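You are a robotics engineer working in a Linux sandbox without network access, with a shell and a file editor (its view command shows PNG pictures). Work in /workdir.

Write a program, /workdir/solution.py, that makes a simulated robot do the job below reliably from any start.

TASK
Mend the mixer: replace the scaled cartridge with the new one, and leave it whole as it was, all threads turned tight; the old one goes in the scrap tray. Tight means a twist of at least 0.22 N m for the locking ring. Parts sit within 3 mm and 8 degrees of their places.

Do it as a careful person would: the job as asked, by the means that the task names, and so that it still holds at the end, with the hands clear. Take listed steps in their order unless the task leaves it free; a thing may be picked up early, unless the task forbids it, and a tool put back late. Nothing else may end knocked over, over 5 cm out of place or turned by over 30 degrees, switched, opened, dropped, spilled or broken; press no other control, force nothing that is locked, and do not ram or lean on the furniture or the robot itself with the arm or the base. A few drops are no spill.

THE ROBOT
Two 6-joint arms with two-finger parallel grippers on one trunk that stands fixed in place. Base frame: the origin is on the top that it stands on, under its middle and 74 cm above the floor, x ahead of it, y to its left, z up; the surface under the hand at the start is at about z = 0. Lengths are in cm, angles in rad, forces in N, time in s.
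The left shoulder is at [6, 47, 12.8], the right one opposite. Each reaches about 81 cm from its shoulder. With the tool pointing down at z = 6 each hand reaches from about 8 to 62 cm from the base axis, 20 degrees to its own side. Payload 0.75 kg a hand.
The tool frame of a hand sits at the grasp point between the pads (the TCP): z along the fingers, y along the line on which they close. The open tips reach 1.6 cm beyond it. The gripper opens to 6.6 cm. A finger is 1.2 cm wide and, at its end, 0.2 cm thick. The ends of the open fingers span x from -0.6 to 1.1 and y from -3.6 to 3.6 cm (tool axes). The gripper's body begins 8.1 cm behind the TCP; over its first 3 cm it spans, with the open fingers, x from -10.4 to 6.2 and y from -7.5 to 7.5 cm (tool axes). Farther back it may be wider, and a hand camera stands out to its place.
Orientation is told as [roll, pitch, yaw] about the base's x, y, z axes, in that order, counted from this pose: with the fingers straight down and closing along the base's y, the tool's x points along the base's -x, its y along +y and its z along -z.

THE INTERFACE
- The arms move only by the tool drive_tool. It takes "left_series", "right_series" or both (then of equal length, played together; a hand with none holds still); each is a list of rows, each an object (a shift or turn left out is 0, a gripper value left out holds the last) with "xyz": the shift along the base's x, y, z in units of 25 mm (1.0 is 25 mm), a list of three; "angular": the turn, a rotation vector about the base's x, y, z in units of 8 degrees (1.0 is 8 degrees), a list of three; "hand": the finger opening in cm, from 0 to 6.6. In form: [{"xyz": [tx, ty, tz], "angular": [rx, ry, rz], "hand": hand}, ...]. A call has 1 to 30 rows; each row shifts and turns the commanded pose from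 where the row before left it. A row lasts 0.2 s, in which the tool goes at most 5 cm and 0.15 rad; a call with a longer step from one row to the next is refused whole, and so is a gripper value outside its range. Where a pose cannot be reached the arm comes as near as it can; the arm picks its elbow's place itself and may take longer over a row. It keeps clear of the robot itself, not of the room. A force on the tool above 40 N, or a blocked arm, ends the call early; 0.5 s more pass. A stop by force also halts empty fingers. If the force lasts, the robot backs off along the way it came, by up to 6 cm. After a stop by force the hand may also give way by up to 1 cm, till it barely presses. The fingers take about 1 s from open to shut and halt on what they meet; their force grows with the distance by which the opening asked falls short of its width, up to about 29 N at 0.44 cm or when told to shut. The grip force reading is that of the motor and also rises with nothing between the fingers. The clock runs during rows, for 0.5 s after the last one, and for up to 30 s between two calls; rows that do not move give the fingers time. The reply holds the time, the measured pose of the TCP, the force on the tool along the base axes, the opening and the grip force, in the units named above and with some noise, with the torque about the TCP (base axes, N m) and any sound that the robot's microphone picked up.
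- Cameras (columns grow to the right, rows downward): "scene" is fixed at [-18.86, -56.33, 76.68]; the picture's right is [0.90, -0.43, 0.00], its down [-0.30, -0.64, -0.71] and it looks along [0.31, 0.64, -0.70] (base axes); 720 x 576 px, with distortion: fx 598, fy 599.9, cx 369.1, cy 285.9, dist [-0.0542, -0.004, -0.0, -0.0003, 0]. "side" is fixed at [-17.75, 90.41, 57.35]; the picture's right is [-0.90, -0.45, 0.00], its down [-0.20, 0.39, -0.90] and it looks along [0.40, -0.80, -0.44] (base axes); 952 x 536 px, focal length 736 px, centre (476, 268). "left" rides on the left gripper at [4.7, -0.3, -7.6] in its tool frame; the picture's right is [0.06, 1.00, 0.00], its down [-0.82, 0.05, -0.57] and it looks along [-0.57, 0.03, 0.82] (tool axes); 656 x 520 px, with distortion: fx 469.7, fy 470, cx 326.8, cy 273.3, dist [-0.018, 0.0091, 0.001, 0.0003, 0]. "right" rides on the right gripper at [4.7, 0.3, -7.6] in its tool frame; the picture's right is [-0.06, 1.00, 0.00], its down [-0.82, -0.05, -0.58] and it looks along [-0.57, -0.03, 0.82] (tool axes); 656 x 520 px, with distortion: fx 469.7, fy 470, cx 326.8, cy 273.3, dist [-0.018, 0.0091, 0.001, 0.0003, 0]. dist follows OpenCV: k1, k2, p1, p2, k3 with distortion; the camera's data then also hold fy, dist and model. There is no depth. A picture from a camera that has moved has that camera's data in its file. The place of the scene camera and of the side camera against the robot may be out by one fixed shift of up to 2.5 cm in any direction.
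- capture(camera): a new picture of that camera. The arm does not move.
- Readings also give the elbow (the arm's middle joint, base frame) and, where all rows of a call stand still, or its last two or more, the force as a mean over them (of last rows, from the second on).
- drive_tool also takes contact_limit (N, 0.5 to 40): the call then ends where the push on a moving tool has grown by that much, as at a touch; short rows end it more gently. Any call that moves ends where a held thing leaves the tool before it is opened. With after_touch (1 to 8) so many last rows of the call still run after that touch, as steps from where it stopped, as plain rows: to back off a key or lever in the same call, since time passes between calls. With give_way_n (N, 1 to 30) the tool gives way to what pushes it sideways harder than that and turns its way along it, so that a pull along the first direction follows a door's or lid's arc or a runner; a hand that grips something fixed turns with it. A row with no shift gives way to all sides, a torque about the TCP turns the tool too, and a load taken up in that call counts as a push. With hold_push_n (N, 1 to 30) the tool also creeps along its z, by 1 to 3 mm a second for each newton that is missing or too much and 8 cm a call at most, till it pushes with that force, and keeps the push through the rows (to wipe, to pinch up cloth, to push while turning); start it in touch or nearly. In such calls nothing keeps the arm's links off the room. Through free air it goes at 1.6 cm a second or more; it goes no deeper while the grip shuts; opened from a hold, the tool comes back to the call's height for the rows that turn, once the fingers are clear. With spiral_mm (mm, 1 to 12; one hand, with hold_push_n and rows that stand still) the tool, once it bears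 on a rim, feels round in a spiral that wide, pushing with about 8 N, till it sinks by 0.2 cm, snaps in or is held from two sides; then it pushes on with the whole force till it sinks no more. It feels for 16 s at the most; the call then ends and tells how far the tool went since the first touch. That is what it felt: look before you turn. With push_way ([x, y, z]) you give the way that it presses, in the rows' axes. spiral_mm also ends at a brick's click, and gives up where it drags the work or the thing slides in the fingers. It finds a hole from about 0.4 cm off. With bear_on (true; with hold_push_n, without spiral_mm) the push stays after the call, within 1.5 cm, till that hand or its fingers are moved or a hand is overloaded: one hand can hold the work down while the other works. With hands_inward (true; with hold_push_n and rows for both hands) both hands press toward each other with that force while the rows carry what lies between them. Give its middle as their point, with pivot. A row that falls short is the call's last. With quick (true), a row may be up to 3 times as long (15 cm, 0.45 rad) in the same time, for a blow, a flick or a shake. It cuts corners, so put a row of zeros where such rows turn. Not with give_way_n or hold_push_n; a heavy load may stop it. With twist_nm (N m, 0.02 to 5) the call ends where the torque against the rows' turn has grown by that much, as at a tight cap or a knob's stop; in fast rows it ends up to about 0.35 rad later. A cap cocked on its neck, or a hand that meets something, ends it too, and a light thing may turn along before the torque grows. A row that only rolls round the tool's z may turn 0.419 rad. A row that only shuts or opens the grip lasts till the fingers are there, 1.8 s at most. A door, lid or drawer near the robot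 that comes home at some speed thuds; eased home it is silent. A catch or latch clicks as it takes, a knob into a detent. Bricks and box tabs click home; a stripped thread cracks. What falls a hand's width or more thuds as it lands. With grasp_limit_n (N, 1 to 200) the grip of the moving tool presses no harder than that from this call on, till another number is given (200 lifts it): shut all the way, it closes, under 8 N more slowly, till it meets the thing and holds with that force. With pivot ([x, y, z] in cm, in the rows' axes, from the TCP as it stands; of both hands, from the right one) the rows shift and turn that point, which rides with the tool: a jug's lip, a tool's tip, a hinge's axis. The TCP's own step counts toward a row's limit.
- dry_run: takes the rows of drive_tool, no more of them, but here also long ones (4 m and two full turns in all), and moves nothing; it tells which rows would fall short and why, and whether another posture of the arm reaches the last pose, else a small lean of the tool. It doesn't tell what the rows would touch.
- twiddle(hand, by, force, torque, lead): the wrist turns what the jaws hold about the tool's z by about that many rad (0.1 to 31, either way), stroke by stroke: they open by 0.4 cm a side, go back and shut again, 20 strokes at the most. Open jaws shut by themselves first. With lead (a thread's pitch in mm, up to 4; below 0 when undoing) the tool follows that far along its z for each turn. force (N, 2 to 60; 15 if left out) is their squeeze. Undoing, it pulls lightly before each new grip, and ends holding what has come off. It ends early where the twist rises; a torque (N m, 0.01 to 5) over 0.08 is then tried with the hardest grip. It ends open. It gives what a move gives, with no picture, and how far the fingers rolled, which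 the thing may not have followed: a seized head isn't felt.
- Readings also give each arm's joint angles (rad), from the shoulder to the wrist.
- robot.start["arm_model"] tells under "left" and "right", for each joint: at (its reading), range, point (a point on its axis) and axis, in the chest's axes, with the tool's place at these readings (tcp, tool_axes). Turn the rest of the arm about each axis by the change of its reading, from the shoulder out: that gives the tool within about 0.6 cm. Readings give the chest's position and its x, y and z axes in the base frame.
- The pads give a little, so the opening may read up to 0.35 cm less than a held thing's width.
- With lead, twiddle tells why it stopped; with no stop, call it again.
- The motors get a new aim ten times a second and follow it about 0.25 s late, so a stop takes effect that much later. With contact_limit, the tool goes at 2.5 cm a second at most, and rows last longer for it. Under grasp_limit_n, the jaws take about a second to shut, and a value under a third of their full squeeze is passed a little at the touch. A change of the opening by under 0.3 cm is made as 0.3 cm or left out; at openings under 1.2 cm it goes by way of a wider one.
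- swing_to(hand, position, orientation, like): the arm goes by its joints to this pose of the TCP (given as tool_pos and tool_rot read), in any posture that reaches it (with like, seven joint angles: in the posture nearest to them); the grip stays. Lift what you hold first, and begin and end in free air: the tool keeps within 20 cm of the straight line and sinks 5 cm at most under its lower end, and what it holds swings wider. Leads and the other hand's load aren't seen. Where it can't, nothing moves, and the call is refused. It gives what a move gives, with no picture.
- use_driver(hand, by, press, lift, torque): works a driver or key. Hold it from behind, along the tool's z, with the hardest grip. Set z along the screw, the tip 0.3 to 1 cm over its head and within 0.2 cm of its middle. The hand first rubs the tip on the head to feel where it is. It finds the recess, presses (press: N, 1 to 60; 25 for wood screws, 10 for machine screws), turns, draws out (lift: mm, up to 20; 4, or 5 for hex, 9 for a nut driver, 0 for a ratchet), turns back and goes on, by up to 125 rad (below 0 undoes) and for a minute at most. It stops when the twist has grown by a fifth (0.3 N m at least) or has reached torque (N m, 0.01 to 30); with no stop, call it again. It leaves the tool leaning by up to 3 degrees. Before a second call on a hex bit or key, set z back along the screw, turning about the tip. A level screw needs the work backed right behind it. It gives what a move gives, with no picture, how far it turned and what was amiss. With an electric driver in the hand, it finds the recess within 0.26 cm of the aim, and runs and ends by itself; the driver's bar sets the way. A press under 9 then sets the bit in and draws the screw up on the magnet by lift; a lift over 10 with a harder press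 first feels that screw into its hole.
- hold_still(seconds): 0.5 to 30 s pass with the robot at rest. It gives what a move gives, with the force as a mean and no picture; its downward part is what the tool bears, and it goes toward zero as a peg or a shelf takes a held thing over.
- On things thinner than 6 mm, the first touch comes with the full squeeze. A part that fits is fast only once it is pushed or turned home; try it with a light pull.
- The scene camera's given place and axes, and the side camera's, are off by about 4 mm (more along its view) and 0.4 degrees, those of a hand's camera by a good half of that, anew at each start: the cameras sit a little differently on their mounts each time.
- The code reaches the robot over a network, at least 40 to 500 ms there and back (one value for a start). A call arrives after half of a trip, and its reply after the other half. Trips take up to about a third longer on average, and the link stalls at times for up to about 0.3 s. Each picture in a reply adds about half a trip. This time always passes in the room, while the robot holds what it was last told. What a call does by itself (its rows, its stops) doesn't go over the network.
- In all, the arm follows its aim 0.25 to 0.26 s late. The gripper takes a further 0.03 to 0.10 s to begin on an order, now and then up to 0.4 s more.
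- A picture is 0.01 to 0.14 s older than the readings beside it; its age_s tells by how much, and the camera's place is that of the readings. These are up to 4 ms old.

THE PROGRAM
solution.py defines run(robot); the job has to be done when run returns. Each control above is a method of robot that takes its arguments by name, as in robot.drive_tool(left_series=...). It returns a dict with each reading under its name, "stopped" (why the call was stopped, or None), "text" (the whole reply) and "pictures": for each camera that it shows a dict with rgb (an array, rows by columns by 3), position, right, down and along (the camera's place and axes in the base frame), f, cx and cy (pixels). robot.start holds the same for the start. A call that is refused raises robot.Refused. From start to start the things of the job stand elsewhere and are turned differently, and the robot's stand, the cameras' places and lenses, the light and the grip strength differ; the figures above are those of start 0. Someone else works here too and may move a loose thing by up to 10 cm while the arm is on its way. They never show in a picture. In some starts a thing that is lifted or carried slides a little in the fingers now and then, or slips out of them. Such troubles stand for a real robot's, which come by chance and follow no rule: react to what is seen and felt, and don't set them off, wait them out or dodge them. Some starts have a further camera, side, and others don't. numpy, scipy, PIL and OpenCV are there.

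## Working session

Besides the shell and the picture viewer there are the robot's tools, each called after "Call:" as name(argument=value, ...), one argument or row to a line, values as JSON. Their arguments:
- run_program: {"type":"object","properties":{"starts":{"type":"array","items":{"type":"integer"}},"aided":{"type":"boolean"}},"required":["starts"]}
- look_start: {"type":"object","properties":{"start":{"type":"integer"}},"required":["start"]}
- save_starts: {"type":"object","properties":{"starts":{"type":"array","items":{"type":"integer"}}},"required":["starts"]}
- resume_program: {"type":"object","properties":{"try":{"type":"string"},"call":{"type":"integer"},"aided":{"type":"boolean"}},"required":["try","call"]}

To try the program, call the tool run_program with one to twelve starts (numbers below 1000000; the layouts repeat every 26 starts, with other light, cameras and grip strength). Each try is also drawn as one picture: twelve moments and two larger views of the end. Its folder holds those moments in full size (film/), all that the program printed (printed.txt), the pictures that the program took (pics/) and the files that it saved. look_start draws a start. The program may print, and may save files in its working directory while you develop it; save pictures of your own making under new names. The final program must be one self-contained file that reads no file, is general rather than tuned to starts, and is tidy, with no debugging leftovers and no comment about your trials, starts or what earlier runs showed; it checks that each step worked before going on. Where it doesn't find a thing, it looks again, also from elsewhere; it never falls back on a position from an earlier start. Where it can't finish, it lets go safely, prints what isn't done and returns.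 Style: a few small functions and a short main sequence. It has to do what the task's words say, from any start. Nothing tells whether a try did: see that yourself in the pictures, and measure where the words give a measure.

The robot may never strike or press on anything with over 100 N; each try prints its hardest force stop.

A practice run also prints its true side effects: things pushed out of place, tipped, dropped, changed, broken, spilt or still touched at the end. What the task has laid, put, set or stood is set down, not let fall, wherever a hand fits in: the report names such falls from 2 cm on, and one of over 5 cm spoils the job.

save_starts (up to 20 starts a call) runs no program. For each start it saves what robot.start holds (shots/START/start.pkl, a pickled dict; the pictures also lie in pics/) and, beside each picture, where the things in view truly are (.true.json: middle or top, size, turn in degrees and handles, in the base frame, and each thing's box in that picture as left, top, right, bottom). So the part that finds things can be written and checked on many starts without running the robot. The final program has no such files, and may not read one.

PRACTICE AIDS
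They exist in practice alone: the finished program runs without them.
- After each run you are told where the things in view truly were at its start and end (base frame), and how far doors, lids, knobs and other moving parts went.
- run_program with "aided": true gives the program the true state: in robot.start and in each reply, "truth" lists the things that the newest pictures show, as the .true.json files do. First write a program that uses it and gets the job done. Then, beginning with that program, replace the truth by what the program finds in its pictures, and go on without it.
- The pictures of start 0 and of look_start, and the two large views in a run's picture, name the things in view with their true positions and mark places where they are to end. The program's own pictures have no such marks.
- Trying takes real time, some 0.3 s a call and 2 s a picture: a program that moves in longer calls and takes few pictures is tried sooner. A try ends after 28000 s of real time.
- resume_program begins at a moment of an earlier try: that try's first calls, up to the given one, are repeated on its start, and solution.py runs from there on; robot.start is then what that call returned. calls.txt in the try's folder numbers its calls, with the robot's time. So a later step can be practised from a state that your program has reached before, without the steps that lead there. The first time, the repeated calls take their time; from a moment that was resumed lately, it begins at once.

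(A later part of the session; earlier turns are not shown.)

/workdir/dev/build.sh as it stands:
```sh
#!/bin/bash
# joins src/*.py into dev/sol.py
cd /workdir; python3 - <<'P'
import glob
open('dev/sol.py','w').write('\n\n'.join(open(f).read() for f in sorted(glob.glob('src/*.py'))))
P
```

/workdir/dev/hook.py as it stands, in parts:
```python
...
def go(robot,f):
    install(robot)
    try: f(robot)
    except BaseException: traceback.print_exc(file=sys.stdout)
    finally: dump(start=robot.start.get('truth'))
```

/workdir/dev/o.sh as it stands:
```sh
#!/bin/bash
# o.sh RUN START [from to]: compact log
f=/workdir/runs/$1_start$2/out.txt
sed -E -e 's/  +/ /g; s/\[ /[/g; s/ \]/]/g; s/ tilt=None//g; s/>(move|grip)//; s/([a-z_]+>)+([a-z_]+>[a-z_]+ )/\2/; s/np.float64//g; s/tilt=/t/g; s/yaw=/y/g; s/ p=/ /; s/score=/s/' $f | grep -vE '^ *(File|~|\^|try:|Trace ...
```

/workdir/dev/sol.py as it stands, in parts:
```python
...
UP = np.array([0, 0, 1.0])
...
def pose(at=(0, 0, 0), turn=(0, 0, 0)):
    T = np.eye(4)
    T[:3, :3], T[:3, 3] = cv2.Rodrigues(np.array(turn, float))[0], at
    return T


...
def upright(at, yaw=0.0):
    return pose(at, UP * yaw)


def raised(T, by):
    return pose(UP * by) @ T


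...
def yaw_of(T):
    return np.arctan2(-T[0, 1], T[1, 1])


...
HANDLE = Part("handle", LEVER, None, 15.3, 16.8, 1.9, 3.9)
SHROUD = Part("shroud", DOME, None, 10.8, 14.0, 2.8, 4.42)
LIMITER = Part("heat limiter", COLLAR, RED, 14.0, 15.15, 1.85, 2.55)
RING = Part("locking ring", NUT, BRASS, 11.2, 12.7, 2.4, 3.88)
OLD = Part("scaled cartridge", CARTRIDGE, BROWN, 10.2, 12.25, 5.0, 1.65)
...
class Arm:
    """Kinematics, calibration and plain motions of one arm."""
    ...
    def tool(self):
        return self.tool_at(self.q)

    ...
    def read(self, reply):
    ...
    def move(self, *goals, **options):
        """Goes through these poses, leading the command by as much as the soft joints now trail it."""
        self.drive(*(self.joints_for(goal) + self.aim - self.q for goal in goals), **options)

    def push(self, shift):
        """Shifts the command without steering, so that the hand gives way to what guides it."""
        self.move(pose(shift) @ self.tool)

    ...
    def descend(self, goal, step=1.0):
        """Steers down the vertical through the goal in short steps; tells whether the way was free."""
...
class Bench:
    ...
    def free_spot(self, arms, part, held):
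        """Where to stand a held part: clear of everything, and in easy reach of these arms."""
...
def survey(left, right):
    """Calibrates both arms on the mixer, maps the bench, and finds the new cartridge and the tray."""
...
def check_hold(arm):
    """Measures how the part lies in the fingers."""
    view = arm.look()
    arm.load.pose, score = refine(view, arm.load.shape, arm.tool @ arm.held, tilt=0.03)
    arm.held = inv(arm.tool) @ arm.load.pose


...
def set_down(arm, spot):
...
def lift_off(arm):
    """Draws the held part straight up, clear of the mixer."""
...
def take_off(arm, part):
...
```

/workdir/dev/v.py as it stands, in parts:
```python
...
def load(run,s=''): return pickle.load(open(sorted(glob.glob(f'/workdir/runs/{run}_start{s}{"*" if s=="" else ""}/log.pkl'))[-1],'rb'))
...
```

View /workdir/runs/015_start13/film.png

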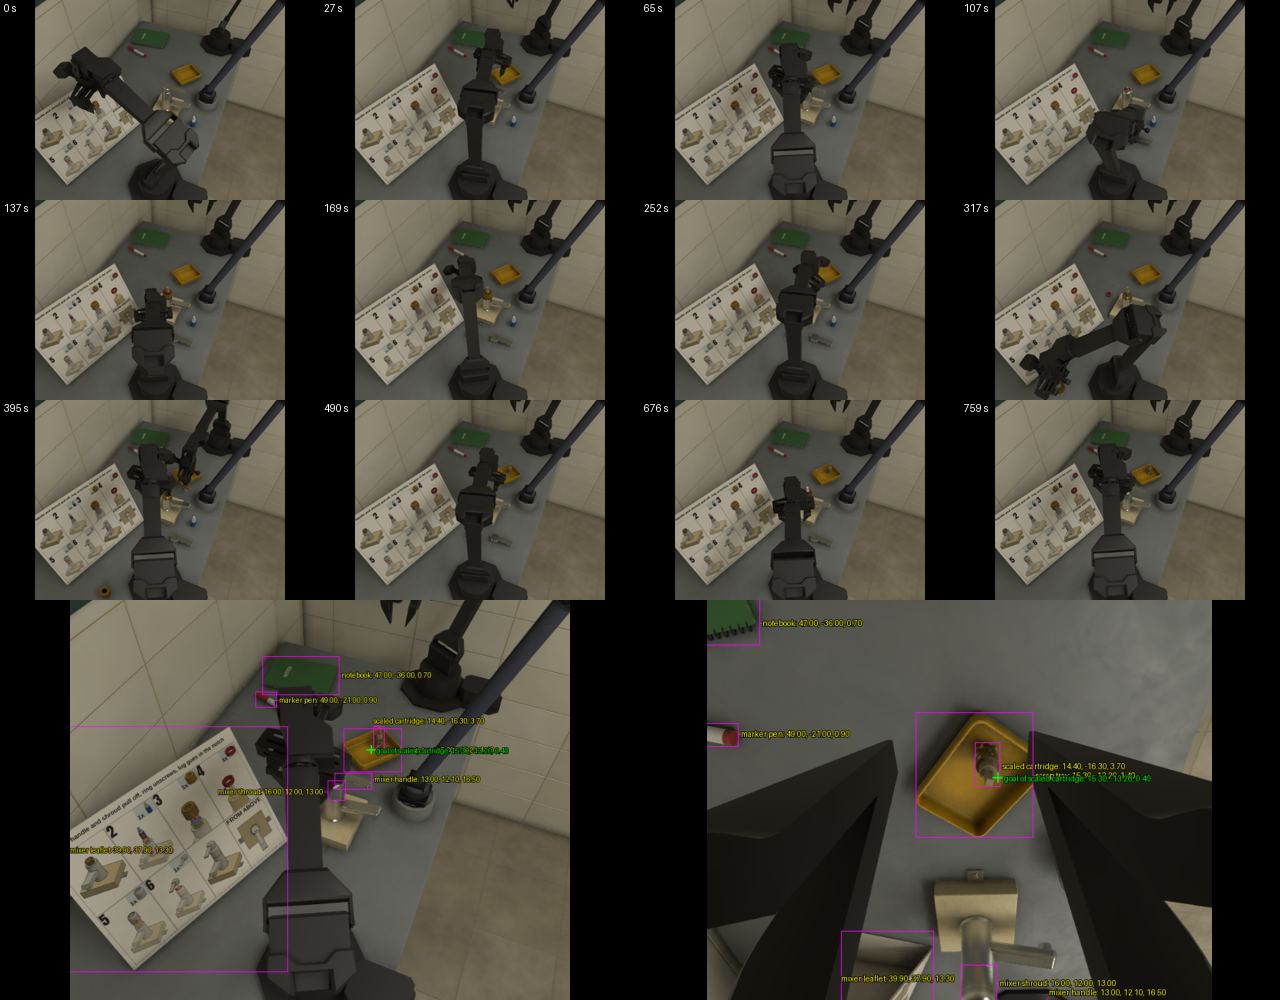

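```bash
cd /workdir && W=250 dev/o.sh 015 13 290 420
```

```text
#290 r 409 touch_down>push [-1.17 -28.55 6.33] t[-0.4 0.9] y85 F=[-0.2 0.8 2.7] Tz=-0.02 w=1.66 foot=[-1.38 -28.48 0.63] T: sca [-1.56 -28.25 0.7] y76 t1
#291 r 410 touch_down>push [-1.15 -28.52 6.14] t[-0.5 1.] y85 F=[-0.5 0.1 2.5] Tz=-0.05 w=1.66 foot=[-1.37 -28.43 0.44] T: sca [-1.56 -28.25 0.5] y76 t1
#292 r 411 touch_down>push [-1.15 -28.5 6.05] t[-0.5 1.] y85 F=[-1.1 1.2 4.1] Tz=-0.03 w=1.66 foot=[-1.37 -28.41 0.35] T: sca [-1.56 -28.25 0.4] y76 t1
#293 r 412 touch_down>push [-1.14 -28.47 6.03] t[-0.4 1.1] y85 F=[-1. 0.2 6.7] Tz=-0.03 w=1.66 foot=[-1.34 -28.38 0.33] T: sca [-1.56 -28.15 0.4] y76 t0
#294 r 412 touch_down>push [-1.1 -28.43 6.02] t[-0.4 1.2] y85 F=[-0.8 -1.6 9.2] Tz=-0.04 w=1.66 foot=[-1.31 -28.33 0.32] 
#295 r 414 set_down>let_go [-1.13 -28.49 5.68] t[-0.5 0.8] y85 F=[-0.4 1.8 2.3] Tz=-0.12 w=3.65 
#296 r 415 set_down>let_go [-1.24 -28.94 8.77] t[-1.1 -0.6] y85 F=[-0.5 -0.6 -4.] Tz=-0.03 w=3.65 
#297 r 418 park>travel [0.96 -42.22 30.62] t[1. 1.2] y91 F=[1. 3.2 2.9] Tz=-0.06 w=3.65 
#298 l 425 search>travel [-15.9 1.78 15.25] t[-0.4 -0.1] y36 F=[0.7 -0.6 3.3] Tz=-0.06 w=6.55 
#299 VIEW 41 pick_up>search 
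 locate v41 [-13.93 3.26 -0.15] y40.6 t[-0.3 -0.] s2.35
#300 l 427 find_lug>travel [-14.83 2.62 13.98] t[0.2 0.9] y40 F=[-1.3 -6.6 1.8] Tz=-0.1 w=6.55 
#301 VIEW 42 pick_up>find_lug 
 locate v42 [-13.85 3.23 -0.13] y40.2 t[-0.3 0.1] s2.41
 lug None
#302 l 431 find_lug>travel [-14.45 4.16 14.48] t[0.2 -0.1] y-48 F=[-1.1 -6.5 0.3] Tz=0.13 w=6.55 
#303 VIEW 43 pick_up>find_lug 
 locate v43 [-14.11 3.29 -0.07] y43.1 t[-0.2 0.] s2.36
 lug 43.10780506931495
#304 l 434 pick_up>travel [-14.33 2.99 9.35] t[0.1 -0.7] y-33 F=[-0.2 -0.7 2.3] Tz=-0.03 w=3.84 
#305 VIEW 44 pick_up 
 refine v44 [-14.07 3.21 -0.07] y42.6 t[-0.3 -0.] s2.24
#306 l 435 pick_up>descend [-14.12 3.09 8.32] t[0. 0.1] y-32 F=[-2.2 -0.3 2.6] Tz=0.09 w=3.84 
#307 l 436 pick_up>descend [-13.98 3.24 7.39] t[0.3 0.] y-32 F=[-0.6 -0.1 2.9] Tz=0.0 w=3.84 
#308 l 437 pick_up>descend [-13.93 3.22 6.44] t[0.3 0.2] y-32 F=[0.8 -1.2 3.3] Tz=-0.07 w=3.84 
#309 VIEW 45 pick_up 
 refine v45 [-14.06 3.2 -0.03] y42.8 t[-0.4 0.1] s2.03
#310 l 438 pick_up>descend [-14.13 3.08 5.61] t[0.4 0.1] y-32 F=[0.6 -0.6 2.8] Tz=-0.07 w=3.84 
#311 l 439 pick_up>descend [-14.12 3.2 5.] t[0.3 -0.1] y-32 F=[0.2 -1.5 2.3] Tz=0.06 w=3.84 
#312 l 440 pick_up>close_on [-14.09 3.19 5.] t[0.4 -0.1] y-32 F=[0.8 0.5 4.5] Tz=0.09 w=1.66 T: new [-14.19 2.8 0.] y40 t0
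#313 l 441 pick_up [-14.02 3.75 8.13] t[0.6 1.4] y-32 F=[0.2 -0.2 -4.3] Tz=0.06 w=1.66 foot=[-13.97 3.9 3.1] T: new [-14.09 3.4 3.1] y40 t1
#314 l 445 put_on>travel [-0.16 -0.18 20.19] t[0.6 -1.4] y-75 F=[0.3 -0.8 2.4] Tz=0.13 w=1.66 foot=[-0.09 -0.28 15.17] T: new [-0.05 -0.19 15.1] y4 t2
#315 VIEW 46 put_on>check_hold 
 refine v46 [-0.14 -0.33 14.88] y4.9 t[-0.3 0.5] s1.71
#316 l 446 put_on>descend [-0.13 -0.19 19.6] t[0.7 -0.9] y-79 F=[-0.2 -1. 2.7] Tz=0.1 w=1.66 foot=[-0.3 -0.34 14.32] T: new [0.05 -0.2 14.5] y0 t1
#317 l 447 put_on>descend [0.16 -0.01 18.89] t[0.5 -0.4] y-80 F=[-0.2 0. 2.8] Tz=0.1 w=1.66 foot=[-0.03 -0.11 13.61] T: new [0.35 -0. 13.8] y-1 t1
#318 l 448 put_on>descend [0.25 -0.01 18.26] t[0.6 -0.7] y-80 F=[0.1 -2.3 3.4] Tz=-0.08 w=1.66 foot=[0.07 -0.14 12.98] T: new [0.35 -0. 13.2] y-1 t1
#319 l 449 put_on>descend [0.26 -0.01 17.72] t[0.6 -0.9] y-79 F=[0.3 -2.4 2.4] Tz=-0.06 w=1.66 foot=[0.08 -0.17 12.44] T: new [0.45 -0. 12.7] y-1 t1
#320 l 450 put_on>push [0.28 -0.01 17.52] t[0.6 -1.1] y-79 F=[0.7 -1.6 2.7] Tz=-0.11 w=1.66 foot=[0.1 -0.18 12.25] T: new [0.45 0. 12.4] y0 t1
#321 l 450 put_on>push [0.28 -0.01 17.49] t[0.7 -1.1] y-79 F=[0.1 -3.1 7.5] Tz=-0.06 w=1.66 foot=[0.1 -0.18 12.21] 
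#322 l 451 put_on>push [0.27 -0.08 17.46] t[0.8 -1.5] y-79 F=[0.4 -2.1 12.4] Tz=-0.06 w=1.66 foot=[0.11 -0.29 12.18] T: new [0.45 -0.1 12.4] y0 t1
new cartridge short by 2.0994258122688496 
#323 l 452 refit>push [0.28 -0.09 17.46] t[0.8 -1.5] y-79 F=[-0.2 0. 3.8] Tz=-0.12 w=1.66 foot=[0.12 -0.3 12.18] 
#324 l 453 refit>let_go [0.25 -0. 17.33] t[0.6 -1.1] y-79 F=[-0.9 1.1 1.1] Tz=-0.09 w=3.65 T: new [-0.35 0.54 11.5] y14 t14
#325 l 454 refit>let_go [0.19 0.18 20.3] t[0.2 0.5] y-79 F=[0.6 -0.3 -3.5] Tz=-0.07 w=3.65 
#326 VIEW 47 refit 
 refine v47 [-0.33 0.19 10.05] y4.3 t[0.6 1.2] s1.09
new cartridge sits at [-0.33 0.19 10.05] 1.0901667824069934
#327 l 461 search>travel [6.67 45.3 16.07] t[1.7 0.8] y0 F=[1.1 -0.4 2.9] Tz=0.03 w=6.55 
#328 VIEW 48 pick_up>search 
 locate v48 [7.72 44.88 0.21] y0.3 t[0. 0.] s2.95
#329 l 463 pick_up>travel [7.86 45.12 6.7] t[0.1 0.2] y1 F=[-0.1 1.2 2.5] Tz=0.05 w=6.07 
#330 VIEW 49 pick_up 
 refine v49 [7.71 44.95 0.16] y0.3 t[-0.1 0.1] s2.60
#331 l 464 pick_up>descend [7.77 44.99 5.8] t[-0. -0.2] y0 F=[0.7 0.9 2.6] Tz=0.03 w=6.07 
#332 l 465 pick_up>descend [7.68 44.9 4.93] t[-0. -0.2] y0 F=[0.3 0.3 3.8] Tz=0.03 w=6.07 
#333 l 466 pick_up>descend [7.83 44.96 4.05] t[-0. -0.1] y0 F=[1.2 0.4 3.7] Tz=0.08 w=6.07 
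#334 VIEW 50 pick_up 
 refine v50 [7.68 45.01 0.23] y0.3 t[-0.1 0.1] s2.31
#335 l 467 pick_up>descend [7.71 44.9 3.33] t[0.3 -0.] y0 F=[1. -0.2 3.6] Tz=0.07 w=6.07 
#336 l 468 pick_up>descend [7.72 44.92 2.63] t[0.3 0.] y0 F=[1.4 -0.5 3.] Tz=0.05 w=6.07 
#337 l 470 pick_up>close_on [7.7 44.92 2.53] t[0.1 -0.1] y0 F=[3.9 0.7 3.8] Tz=-0.11 w=3.91 T: ring [6.6 45.1 0.] y127 t0
#338 l 471 pick_up [7.08 44.66 5.85] t[-0.8 -0.6] y0 F=[0.6 -0.9 -5.] Tz=0.05 w=3.91 foot=[7.02 44.72 3.55] T: ring [6.1 44.8 3.3] y127 t1
#339 l 476 put_on>travel [-0.02 0.81 21.61] t[0.1 -0.5] y-0 F=[0.7 -0.5 0.9] Tz=-0.1 w=3.91 foot=[-0.04 0.88 19.31] T: ring [0.2 0.7 19.1] y127 t1
#340 VIEW 51 put_on>check_hold 
 refine v51 [-0.01 0.57 19.27] y0.1 t[-1.3 0.7] s2.32
#341 l 477 put_on>descend [-0.19 0.37 20.35] t[-0.8 1.1] y-0 F=[-1.2 7.3 -4.4] Tz=0.01 w=3.91 foot=[-0.23 0.17 18.01] T: ring [0. 0.3 17.9] y127 t1
#342 l 478 put_on>descend [-0.18 -0.04 20.28] t[-0.5 0.4] y-0 F=[-0.9 5.5 -1.5] Tz=0.0 w=3.91 foot=[-0.2 -0.26 17.94] T: new [0.24 0.04 10.8] y17 t5 | ring [0. -0.1 17.8] y127 t1
#343 l 479 put_on>descend [-0.22 -0.36 19.98] t[-0.6 -0.4] y-0 F=[0.6 -1.2 2.4] Tz=0.0 w=3.91 foot=[-0.25 -0.61 17.65] T: ring [0. -0.4 17.5] y127 t1
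#344 l 480 put_on>descend [-0.33 0. 18.59] t[-0.7 0.1] y-0 F=[1.4 -4.6 1.9] Tz=0.04 w=3.91 foot=[-0.36 -0.23 16.25] T: ring [-0.1 0. 16.1] y127 t1
#345 l 481 put_on>descend [-0.31 0.02 18.24] t[-0.7 0.2] y-0 F=[-1. -2.8 1.] Tz=0.09 w=3.91 foot=[-0.34 -0.21 15.9] T: ring [-0.1 0. 15.8] y127 t1
#346 l 482 put_on>descend [-0.18 0.09 17.65] t[-0.6 -0.1] y-0 F=[0.5 -2. 1.2] Tz=0.11 w=3.91 foot=[-0.21 -0.15 15.31] T: ring [0. 0. 15.2] y127 t1
#347 l 482 put_on>descend [-0. 0.02 16.89] t[-0.3 0.2] y-0 F=[0.1 -0.2 2.] Tz=-0.09 w=3.91 foot=[-0.02 -0.21 14.55] T: ring [0.2 0. 14.4] y127 t0
#348 l 483 put_on>descend [-0.14 0.1 16.11] t[-0.6 0.3] y-0 F=[-1.1 -0.9 2.8] Tz=0.09 w=3.91 foot=[-0.16 -0.12 13.77] T: ring [0. 0.1 13.7] y127 t1
#349 l 484 put_on>descend [-0.12 -0.01 15.53] t[-0.6 0.1] y-0 F=[-0.1 -0.7 3.6] Tz=0.01 w=3.91 foot=[-0.14 -0.24 13.19] T: ring [0.1 0. 13.1] y127 t1
#350 l 485 put_on>push [-0.06 -0.03 15.47] t[-0.5 -0.] y-0 F=[1.8 -0.9 10.1] Tz=0.08 w=3.91 foot=[-0.08 -0.27 13.13] T: new [0.24 0.04 10.7] y17 t6 | ring [0.1 -0.1 13.] y127 t0
locking ring short by 1.8347465484277201 
#351 l 486 refit>push [-0.06 -0.01 15.46] t[-0.5 0.] y-0 F=[0.8 0.7 2.9] Tz=0.0 w=3.91 foot=[-0.08 -0.25 13.13] 
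#352 l 486 screw_tight>regrip [-0.07 0.01 15.45] t[-0.5 0.] y-0 F=[-0.1 0.7 1.6] Tz=-0.07 w=5.4 T: new [0.24 0.04 10.8] y17 t6 | ring [0.2 0. 13.] y128 t4
#353 l 490 regrip>roll [-0.21 0.04 15.33] t[-1. 0.2] y92 F=[-0.3 -1.1 2.7] Tz=-0.04 w=5.4 
#354 l 491 regrip>settle [0.02 0.05 15.32] t[-0.3 0.1] y93 F=[0.9 0.4 -0.3] Tz=-0.04 w=5.4 
#355 l 492 regrip>settle [-0.17 -0.04 15.34] t[-0.1 0.2] y93 F=[-0.1 4.9 -3.] Tz=-0.01 w=5.4 
#356 l 492 regrip>settle [-0.27 -0.14 15.58] t[0. 0.1] y92 F=[-0.3 4.9 -1.9] Tz=0.04 w=5.4 
#357 l 493 regrip>close_on [-0.25 -0.21 15.63] t[0.3 -0.] y92 F=[0.1 2.4 -0.8] Tz=0.01 w=3.91 T: new [0.24 0.04 10.8] y17 t5 | ring [-0.1 -0.1 13.1] y128 t1
#358 l 494 screw_tight>push [-0.25 -0.29 15.63] t[0.3 -0.1] y92 F=[-0.4 3.7 0.3] Tz=0.03 w=3.91 foot=[-0.2 -0.26 13.13] 
#359 l 495 screw_tight>roll [-0.24 -0.32 15.62] t[0.4 -0.2] y75 F=[-0.7 2.2 0.4] Tz=0.07 w=3.91 foot=[-0.18 -0.31 13.12] T: ring [0. -0.2 13.1] y111 t1
#360 l 502 screw_tight>roll [-0.13 -0.14 15.68] t[1. 0.4] y-129 F=[-0.2 3.9 1.5] Tz=0.1 w=3.91 foot=[-0.14 -0.13 13.18] T: new [0.14 -0.16 10.8] y15 t7 | ring [-0.1 -0.3 13.2] y-93 t1
#361 l 505 screw_tight>roll [-0.15 -0.37 15.69] t[1. -0.3] y143 F=[2.3 -2.2 4.7] Tz=0.14 w=3.91 foot=[-0.11 -0.34 13.19] T: new [0.14 -0.16 10.8] y15 t6 | ring [-0.1 -0.3 13.2] y179 t1
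#362 l 506 screw_tight>regrip [-0.25 -0.4 15.69] t[0.7 -0.4] y143 F=[-0.2 1.1 1.] Tz=0.08 w=5.4 T: new [0.14 -0.06 10.8] y15 t5 | ring [0.1 -0.2 13.] y-174 t6
#363 l 513 regrip>roll [-0.32 -0.26 15.66] t[0.6 0.1] y-17 F=[-0.3 5. -0.1] Tz=-0.09 w=5.4 
#364 l 517 regrip>roll [-0.29 -0.43 15.66] t[0.7 -0.3] y91 F=[0.9 -0.7 0.7] Tz=-0.07 w=5.4 
#365 l 517 regrip>settle [-0.37 -0.36 15.66] t[0.3 -0.1] y91 F=[-1.2 -2.5 1.3] Tz=0.06 w=5.4 
#366 l 518 regrip>settle [-0.24 -0.21 15.59] t[-0. -0.] y91 F=[0.1 -3.9 1.6] Tz=0.07 w=5.4 
#367 l 520 regrip>close_on [-0.1 -0.15 15.54] t[-0.3 0.1] y91 F=[1.1 -3.1 0.3] Tz=0.05 w=3.86 T: new [0.25 -0.06 10.8] y14 t5 | ring [0. -0.1 13.1] y-175 t3
#368 l 521 screw_tight>push [-0.07 -0.17 15.51] t[-0.2 -0.1] y91 F=[1.7 -4.2 4.6] Tz=0.03 w=3.86 foot=[-0.16 -0.21 13.16] T: new [0.25 -0.06 10.8] y14 t6 | ring [0.1 -0.1 13.1] y-175 t3
#369 l 522 screw_tight>roll [-0.06 -0.05 15.49] t[-0.4 0.1] y76 F=[0.6 1.9 -0.8] Tz=0.13 w=3.86 foot=[-0.17 -0.05 13.14] T: new [0.25 -0.06 10.8] y14 t5 | ring [0.1 0. 13.] y169 t3
#370 l 528 screw_tight>roll [0.05 -0.03 15.39] t[-0.1 0.3] y-128 F=[1. -0.6 0.8] Tz=0.05 w=3.86 foot=[0.13 -0.05 13.04] T: new [0.05 -0. 10.2] y-1 t0 | ring [0.2 -0.2 13.] y-34 t4
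#371 l 532 screw_tight>roll [-0. 0.03 15.27] t[-0.2 0.4] y144 F=[0.1 0.1 0.7] Tz=0.09 w=3.86 foot=[-0.04 -0.04 12.92] T: ring [0.1 0.1 12.8] y-123 t4
#372 l 533 screw_tight>regrip [-0.03 -0.02 15.28] t[-0.4 0.1] y143 F=[0.4 -3.8 1.] Tz=0.03 w=5.38 T: new [0.05 -0.01 10.2] y-3 t0 | ring [0. 0. 11.6] y-116 t0
#373 l 539 regrip>roll [-0.12 0.05 15.29] t[-0.5 0.5] y-15 F=[-1.8 4.8 -2.] Tz=-0.08 w=5.38 
#374 l 543 regrip>roll [-0.05 0.05 15.3] t[-0.4 0.4] y92 F=[-0.6 -0.5 -0.7] Tz=-0.07 w=5.38 
#375 l 544 regrip>settle [-0.1 0.01 15.3] t[-0.3 0.3] y93 F=[0.2 3. -1.] Tz=-0.07 w=5.38 
#376 l 545 regrip>settle [-0.22 -0.31 15.29] t[0. -0.4] y92 F=[1. -0.9 0.3] Tz=0.1 w=5.38 
#377 l 546 regrip>close_on [-0.17 -0.27 15.3] t[0.2 -0.3] y92 F=[1.1 -0.3 0.] Tz=0.06 w=3.89 
#378 l 547 screw_tight>push [-0.17 -0.28 15.3] t[0.2 -0.3] y92 F=[0.7 -1.4 5.2] Tz=0.09 w=3.89 foot=[-0.2 -0.19 12.92] 
#379 l 548 screw_tight>roll [-0.26 -0.27 15.29] t[0.1 -0.3] y75 F=[-1.4 2.7 3.] Tz=0.15 w=3.89 foot=[-0.26 -0.17 12.91] T: ring [0. 0. 11.6] y-133 t0
#380 l 554 screw_tight>roll [-0.01 0.22 15.18] t[0.5 1.] y-128 F=[0. 6.3 2.5] Tz=0.11 w=3.89 foot=[-0.04 0.16 12.8] T: ring [0. 0. 11.5] y28 t0
#381 l 558 screw_tight>roll [0.01 -0.12 15.13] t[0.6 0.] y143 F=[0.7 2. 1.] Tz=0.09 w=3.89 foot=[-0.07 -0.07 12.75] T: ring [0. 0. 11.5] y-61 t0
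#382 l 559 screw_tight>regrip [-0.18 -0.24 15.12] t[0.4 -0.2] y143 F=[-0.6 2.2 -0.1] Tz=-0.01 w=5.4 
#383 l 566 regrip>roll [-0.25 -0.2 15.18] t[0.4 0.] y-16 F=[-0.8 6.2 -1.9] Tz=-0.07 w=5.4 
#384 l 570 regrip>roll [-0.27 -0.42 15.19] t[0.3 -0.4] y92 F=[-0.2 1.7 -1.2] Tz=-0.09 w=5.4 
#385 l 570 regrip>settle [-0.27 -0.39 15.16] t[0.2 -0.4] y92 F=[1.7 -4.9 2.1] Tz=-0.04 w=5.4 
#386 l 571 regrip>settle [-0.33 -0.22 15.17] t[-0.1 -0.] y92 F=[1.1 -3.7 0.5] Tz=0.08 w=5.4 
#387 l 572 regrip>close_on [-0.12 -0.14 15.15] t[0.1 0.2] y92 F=[-0.5 -0.8 -0.3] Tz=0.11 w=3.89 
#388 l 573 screw_tight>push [-0.12 -0.14 15.15] t[0.1 0.2] y92 F=[0.1 -3.3 0.5] Tz=0.12 w=3.89 foot=[-0.2 -0.18 12.75] 
#389 l 574 screw_tight>roll [-0.17 -0.15 15.15] t[-0. 0.1] y76 F=[-0.5 -0.2 0.3] Tz=0.11 w=3.89 foot=[-0.26 -0.17 12.75] T: ring [0. 0. 11.5] y-77 t0
#390 l 581 screw_tight>roll [-0.05 0.16 15.09] t[0.1 0.9] y-128 F=[1.2 -2.4 6.5] Tz=0.11 w=3.89 foot=[0.05 0.18 12.69] T: ring [0. 0. 11.4] y78 t0
#391 l 584 screw_tight>roll [-0. -0.04 15.07] t[0.3 0.3] y144 F=[1.1 -1.2 -0.2] Tz=0.11 w=3.89 foot=[-0.01 -0.13 12.66] T: ring [0. 0. 11.4] y-10 t0
#392 l 585 screw_tight>regrip [-0.08 -0.05 15.05] t[0. 0.2] y143 F=[0.6 -2.2 0.7] Tz=0.08 w=5.4 
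#393 l 592 regrip>roll [-0.18 0.18 15.09] t[-0.2 0.8] y-15 F=[-1.1 4.3 -1.6] Tz=-0.12 w=5.4 
#394 l 596 regrip>roll [-0.19 -0.01 15.06] t[-0.3 0.4] y92 F=[-0.3 1.7 -0.7] Tz=-0.06 w=5.4 
#395 l 596 regrip>settle [-0.16 -0.1 15.06] t[-0.2 0.2] y93 F=[-0.1 1.9 0.8] Tz=-0.09 w=5.4 
#396 l 597 regrip>close_on [-0.16 -0.1 15.07] t[-0.1 0.2] y92 F=[-0.4 3.8 -0.4] Tz=-0.03 w=3.94 
#397 l 598 screw_tight>push [-0.16 -0.1 15.07] t[-0.1 0.2] y92 F=[0.7 2.8 2.8] Tz=-0.05 w=3.94 foot=[-0.2 -0.18 12.66] 
#398 l 599 screw_tight>roll [-0.19 -0.1 15.06] t[-0.2 0.2] y76 F=[-0.7 -0.3 4.8] Tz=0.12 w=3.94 foot=[-0.25 -0.17 12.66] T: ring [0. 0. 11.4] y-27 t0
#399 l 606 screw_tight>roll [-0.09 0.14 14.95] t[0.5 0.8] y-128 F=[-0.9 2.3 5.6] Tz=0.12 w=3.96 foot=[0.01 0.22 12.54] T: ring [0. 0. 11.3] y129 t0
#400 l 609 screw_tight>roll [-0.06 -0.05 14.9] t[0.4 0.3] y144 F=[-0.5 0.2 0.5] Tz=0.09 w=3.96 foot=[0.01 -0.12 12.49] T: ring [0. 0. 11.2] y41 t0
#401 l 610 screw_tight>regrip [-0.13 -0.06 14.91] t[0.2 0.2] y144 F=[-1. 2.1 -0.1] Tz=0.06 w=5.35 
#402 l 617 regrip>roll [-0.16 -0.08 14.91] t[0.1 0.2] y-16 F=[0.5 1.6 0.5] Tz=-0.08 w=5.35 
#403 l 621 regrip>roll [-0.21 -0.14 14.91] t[-0. -0.] y92 F=[-0.2 1.8 0.] Tz=-0.07 w=5.35 
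#404 l 622 regrip>close_on [-0.16 -0.12 14.91] t[0.1 0.1] y92 F=[-0.1 1.2 0.1] Tz=-0.03 w=3.91 
#405 l 623 screw_tight>push [-0.16 -0.12 14.91] t[0.1 0.1] y92 F=[1.2 -0.1 3.7] Tz=-0.05 w=3.91 foot=[-0.2 -0.18 12.49] 
#406 l 624 screw_tight>roll [-0.21 -0.14 14.89] t[0. 0.] y76 F=[0.5 -3.8 6.1] Tz=0.14 w=3.89 foot=[-0.27 -0.19 12.48] T: ring [0. 0. 11.2] y25 t0
#407 l 630 screw_tight>roll [-0.16 0.06 14.82] t[0.1 0.6] y-89 F=[0.4 0.7 0.8] Tz=-0.29 w=3.89 foot=[-0.11 0.14 12.41] {'stopped': 'stopped in row 25 (left hand): the torque grew by the amount asked; the commanded pose is now the measured one'} T: ri
#408 l 631 refit>screw_tight [-0.16 0.06 14.82] t[0.1 0.6] y-88 F=[-0.1 -1. -0.1] Tz=0.22 w=3.89 foot=[-0.11 0.14 12.41] 
#409 l 632 refit>screw_tight [-0.16 0.06 14.82] t[0. 0.5] y-89 F=[-1.5 -1.9 1.1] Tz=0.53 w=3.89 foot=[-0.12 0.14 12.41] 
#410 l 633 refit>screw_tight [-0.16 0.06 14.82] t[0. 0.5] y-89 F=[1.3 0.4 -0.3] Tz=-0.19 w=3.89 foot=[-0.12 0.14 12.41] 
#411 l 634 refit>let_go [-0.16 0.07 14.81] t[-0.1 0.5] y-89 F=[0.5 1.1 -1.3] Tz=-0.06 w=5.88 
#412 l 635 refit>let_go [-0.16 0.1 18.04] t[-0.2 1.3] y-89 F=[0.4 -0.8 -3.9] Tz=-0.08 w=5.88 
#413 VIEW 52 refit 
 refine v52 [-0.21 0.15 11.38] y0.0 t[0.2 0.] s2.62
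locking ring sits at [-0.21 0.15 11.38] 2.6247811770784923
#414 l 640 search>travel [9.73 -6.46 21.63] t[1.1 0.7] y-0 F=[2.4 -4.5 4.] Tz=-0.09 w=6.6 
#415 VIEW 53 pick_up>search 
 locate v53 [12.08 -6. 0.54] y0.3 t[-0.1 -0.] s3.12
#416 l 642 pick_up>travel [12.13 -5.67 6.99] t[0.4 -0.4] y1 F=[0.8 -0.8 2.5] Tz=0.0 w=4.8 
#417 VIEW 54 pick_up 
 refine v54 [12.1 -6.03 0.54] y0.3 t[-0.2 -0.] s2.84
#418 l 644 pick_up>descend [12.05 -5.58 5.83] t[-0.1 0.7] y1 F=[-3.9 7. 1.1] Tz=0.1 w=4.8 
#419 l 644 pick_up>descend [12.24 -5.9 5.31] t[0. 0.3] y0 F=[-3.9 8.2 0.4] Tz=0.06 w=4.8 
#420 l 645 pick_up>descend [12.17 -6.23 4.79] t[0.2 -0.] y-0 F=[-2.2 4.1 0.8] Tz=0.07 w=4.8 
```

```bash
cd /workdir
python3 - <<'P'
import pickle,numpy as np
s=pickle.load(open('shots/0/start.pkl','rb'))
m=s['arm_model']['left']
for k in m: print(k,m[k])
P
cat > solution.py <<'E'
import sys; sys.path.insert(0,'/workdir/dev')
import hook, sol
from sol import *
def spiral(arm,push,mm):
    before=arm.tool; aim=arm.aim; q=arm.q
    r=arm.robot.drive_tool(left_series=[{}]*2,hold_push_n=push,spiral_mm=mm)
    arm.read(r); arm.aim=aim+arm.q-q
    print('   TEXT',r['text'].split('\n')[0][:400], [l[:300] for l in r['text'].split('\n')[1:] if ':' not in l[:25]])
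def trial(arm,part,off,push,mm):
    home=part.home
    above = 18 - part.seat if part is not OLD else 4
    arm.move(raised(home@inv(arm.held),above))
    check_hold(arm)
    arm.held=inv(arm.tool)@upright((arm.tool@arm.held)[:3,3],yaw_of(arm.tool@arm.held))
    goal=pose(off)@home@inv(arm.held)
    mouth=raised(goal,part.mouth-part.seat+0.3)
    arm.descend(mouth,0.7)
    arm.sounds=''
    print('TRIAL',part.name,off,push,mm)
    spiral(arm,push,mm)
    print('RESULT',part.name,off,'short',round((arm.tool-goal)[2,3],2),arm.sounds)
    arm.push(UP*min(0.5,arm.force[2]/30))
    lift_off(arm)
def exp(robot):
    left, right = Arm(robot, "left"), Arm(robot, "right")
    bench = survey(left, right)
    offs=[(0,0,0),(.2,0,0),(0,-.2,0),(-.3,0,0),(0,.3,0)]
    for part in (HANDLE, SHROUD, LIMITER, RING, OLD):
        take_off(left, part)
        for off in offs: trial(left,part,off,18 if part in (HANDLE,SHROUD) else 8,5)
        set_down(left, bench.free_spot([left], part, left.held))
def run(robot): hook.go(robot, exp)
E
dev/build.sh
```

```text
at [0.85905, 0.05149, 0.0, 1.20934, 0.00087, 1.90241, 0.85521]
range [[-3.05433, 3.05433], [-1.81514, 1.22173], [0.0, 0.0], [0.03491, 3.10669], [-3.05433, 3.05433], [-1.8326, 2.19911], [-3.05433, 3.05433]]
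point [[6.0, 47.0, -4.8], [6.0, 47.0, 0.0], [6.0, 47.0, 0.0], [10.89, 41.33, 29.66], [23.33, 26.91, 35.76], [29.55, 19.69, 38.81], [29.4, 19.86, 28.34]]
axis [[0.0, 0.0, -1.0], [0.7572, 0.6532, 0.0], [0.0, 0.0, 0.0], [0.7572, 0.6532, 0.0], [-0.622, 0.7211, -0.3051], [0.7574, 0.653, -0.0009], [0.0148, -0.0158, 0.9998]]
slides [False, False, False, False, False, False, False]
tcp [29.27, 20.01, 18.84]
tool_axes [[-0.9999, 0.0031, 0.0141], [0.0033, 0.9999, 0.0158], [-0.014, 0.0158, -0.9998]]
```

Call:
run_program(
  starts=[1,3,4,6],
  aided=true,
)

```text
start 1: the program ran to its end; ended at 558 s after 338 calls; force stops 0; side effects: none; picture: runs/016_start1/film.png
truly, at the start (base frame, cm): new cartridge middle [9.3, -5.0, 3.3], turned 5.0 degrees; mixer shroud middle [16.0, 12.0, 13.0], turned -90.0 degrees; mixer handle middle [13.0, 12.0, 16.5], turned -90.0 degrees; scrap top [19.0, -13.9, 0.4], turned -108.0 degrees; mixer leaflet middle [40.0, 49.9, 13.3], turned -79.0 degrees; notebook middle [47.0, -36.0, 0.7], turned -82.0 degrees
truly, at the end (base frame, cm): new cartridge middle [9.3, -5.0, 3.3], turned 5.0 degrees; heat limiter middle [21.6, 33.1, 0.5], turned -29.0 degrees; locking ring middle [16.0, 12.0, 12.6], turned -89.0 degrees; mixer shroud middle [15.9, 28.5, 2.2], turned -91.0 degrees; mixer handle middle [4.0, 25.4, 1.2], turned -90.0 degrees; scaled cartridge middle [15.8, 12.0, 13.5], turned -90.0 degrees; scrap top [19.0, -13.9, 0.4], turned -108.0 degrees; scrap tray middle [19.0, -13.9, 1.4], turned -108.0 degrees; notebook middle [47.0, -36.0, 0.7], turned -82.0 degrees

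start 3: the program ran to its end; ended at 499 s after 344 calls; force stops 0; side effects: mx stop is still touched; picture: runs/016_start3/film.png
truly, at the start (base frame, cm): new cartridge middle [21.6, 2.6, 3.3], turned -23.0 degrees; mixer shroud middle [16.0, 12.0, 13.0], turned -90.0 degrees; mixer handle middle [13.0, 12.0, 16.5], turned -90.0 degrees; scrap top [20.0, -23.0, 0.4], turned -94.0 degrees; mixer leaflet middle [33.6, 51.7, 13.3], turned -73.0 degrees; notebook middle [47.0, -36.0, 0.7], turned -82.0 degrees; scrap tray middle [20.0, -23.0, 1.4], turned -94.0 degrees
truly, at the end (base frame, cm): new cartridge middle [21.6, 2.6, 3.3], turned -23.0 degrees; heat limiter middle [-3.4, 31.5, 0.9], turned -90.0 degrees; locking ring middle [16.0, 12.0, 12.6], turned -89.0 degrees; mixer shroud middle [3.9, 25.6, 2.2], turned -92.0 degrees; mixer handle middle [12.9, 28.5, 1.2], turned -90.0 degrees; scaled cartridge middle [15.8, 12.0, 13.5], turned -90.0 degrees; scrap top [20.0, -23.0, 0.4], turned -94.0 degrees; scrap tray middle [20.0, -23.0, 1.4], turned -94.0 degrees; mixer leaflet middle [33.6, 51.7, 13.3], turned -73.0 degrees; notebook middle [47.0, -36.0, 0.7], turned -82.0 degrees

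start 4: the program ran to its end; ended at 468 s after 329 calls; force stops 0; side effects: mx stop is still touched; picture: runs/016_start4/film.png
truly, at the start (base frame, cm): new cartridge middle [21.3, -1.1, 3.3], turned -79.0 degrees; mixer shroud middle [16.0, 12.0, 13.0], turned -90.0 degrees; mixer handle middle [13.0, 12.0, 16.5], turned -90.0 degrees; scrap top [20.0, -23.0, 0.4], turned -94.0 degrees; mixer leaflet middle [48.2, 40.4, 13.3], turned -94.0 degrees; notebook middle [47.0, -36.0, 0.7], turned -82.0 degrees; scrap tray middle [20.0, -23.0, 1.4], turned -94.0 degrees
truly, at the end (base frame, cm): new cartridge middle [21.3, -1.1, 3.3], turned -79.0 degrees; heat limiter middle [25.2, 27.5, 6.8], turned -89.0 degrees; locking ring middle [16.0, 12.0, 12.6], turned -90.0 degrees; mixer shroud middle [17.1, 28.8, 2.2], turned -91.0 degrees; mixer handle middle [3.5, 25.3, 1.2], turned -90.0 degrees; scaled cartridge middle [15.8, 12.0, 13.5], turned -90.0 degrees; scrap top [20.0, -23.0, 0.4], turned -94.0 degrees; mixer leaflet middle [48.2, 40.4, 13.3], turned -94.0 degrees; scrap tray middle [20.0, -23.0, 1.4], turned -94.0 degrees; notebook middle [47.0, -36.0, 0.7], turned -82.0 degrees

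start 6: the program ran to its end; ended at 365 s after 242 calls; force stops 0; side effects: none; picture: runs/016_start6/film.png
truly, at the start (base frame, cm): new cartridge middle [3.0, -19.9, 3.3], turned 148.0 degrees; mixer shroud middle [16.0, 12.0, 13.0], turned -90.0 degrees; mixer handle middle [13.0, 12.0, 16.5], turned -90.0 degrees; scrap top [20.2, -6.6, 0.4], turned -85.0 degrees; mixer leaflet middle [41.3, 49.0, 13.3], turned -83.0 degrees; notebook middle [47.0, -36.0, 0.7], turned -82.0 degrees; scrap tray middle [20.2, -6.6, 1.4], turned -85.0 degrees
truly, at the end (base frame, cm): new cartridge middle [3.0, -19.9, 3.3], turned 148.0 degrees; heat limiter middle [16.0, 12.0, 14.4], turned -90.0 degrees; locking ring middle [16.0, 12.0, 12.6], turned -90.0 degrees; mixer shroud middle [4.0, 25.8, 2.2], turned -90.0 degrees; mixer handle middle [13.2, 28.6, 1.2], turned -91.0 degrees; scaled cartridge middle [15.8, 12.0, 13.5], turned -90.0 degrees; scrap top [20.2, -6.6, 0.4], turned -85.0 degrees; scrap tray middle [20.2, -6.6, 1.4], turned -85.0 degrees; notebook middle [47.0, -36.0, 0.7], turned -82.0 degrees; marker pen middle [49.0, -21.0, 0.9], turned -15.0 degrees
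```

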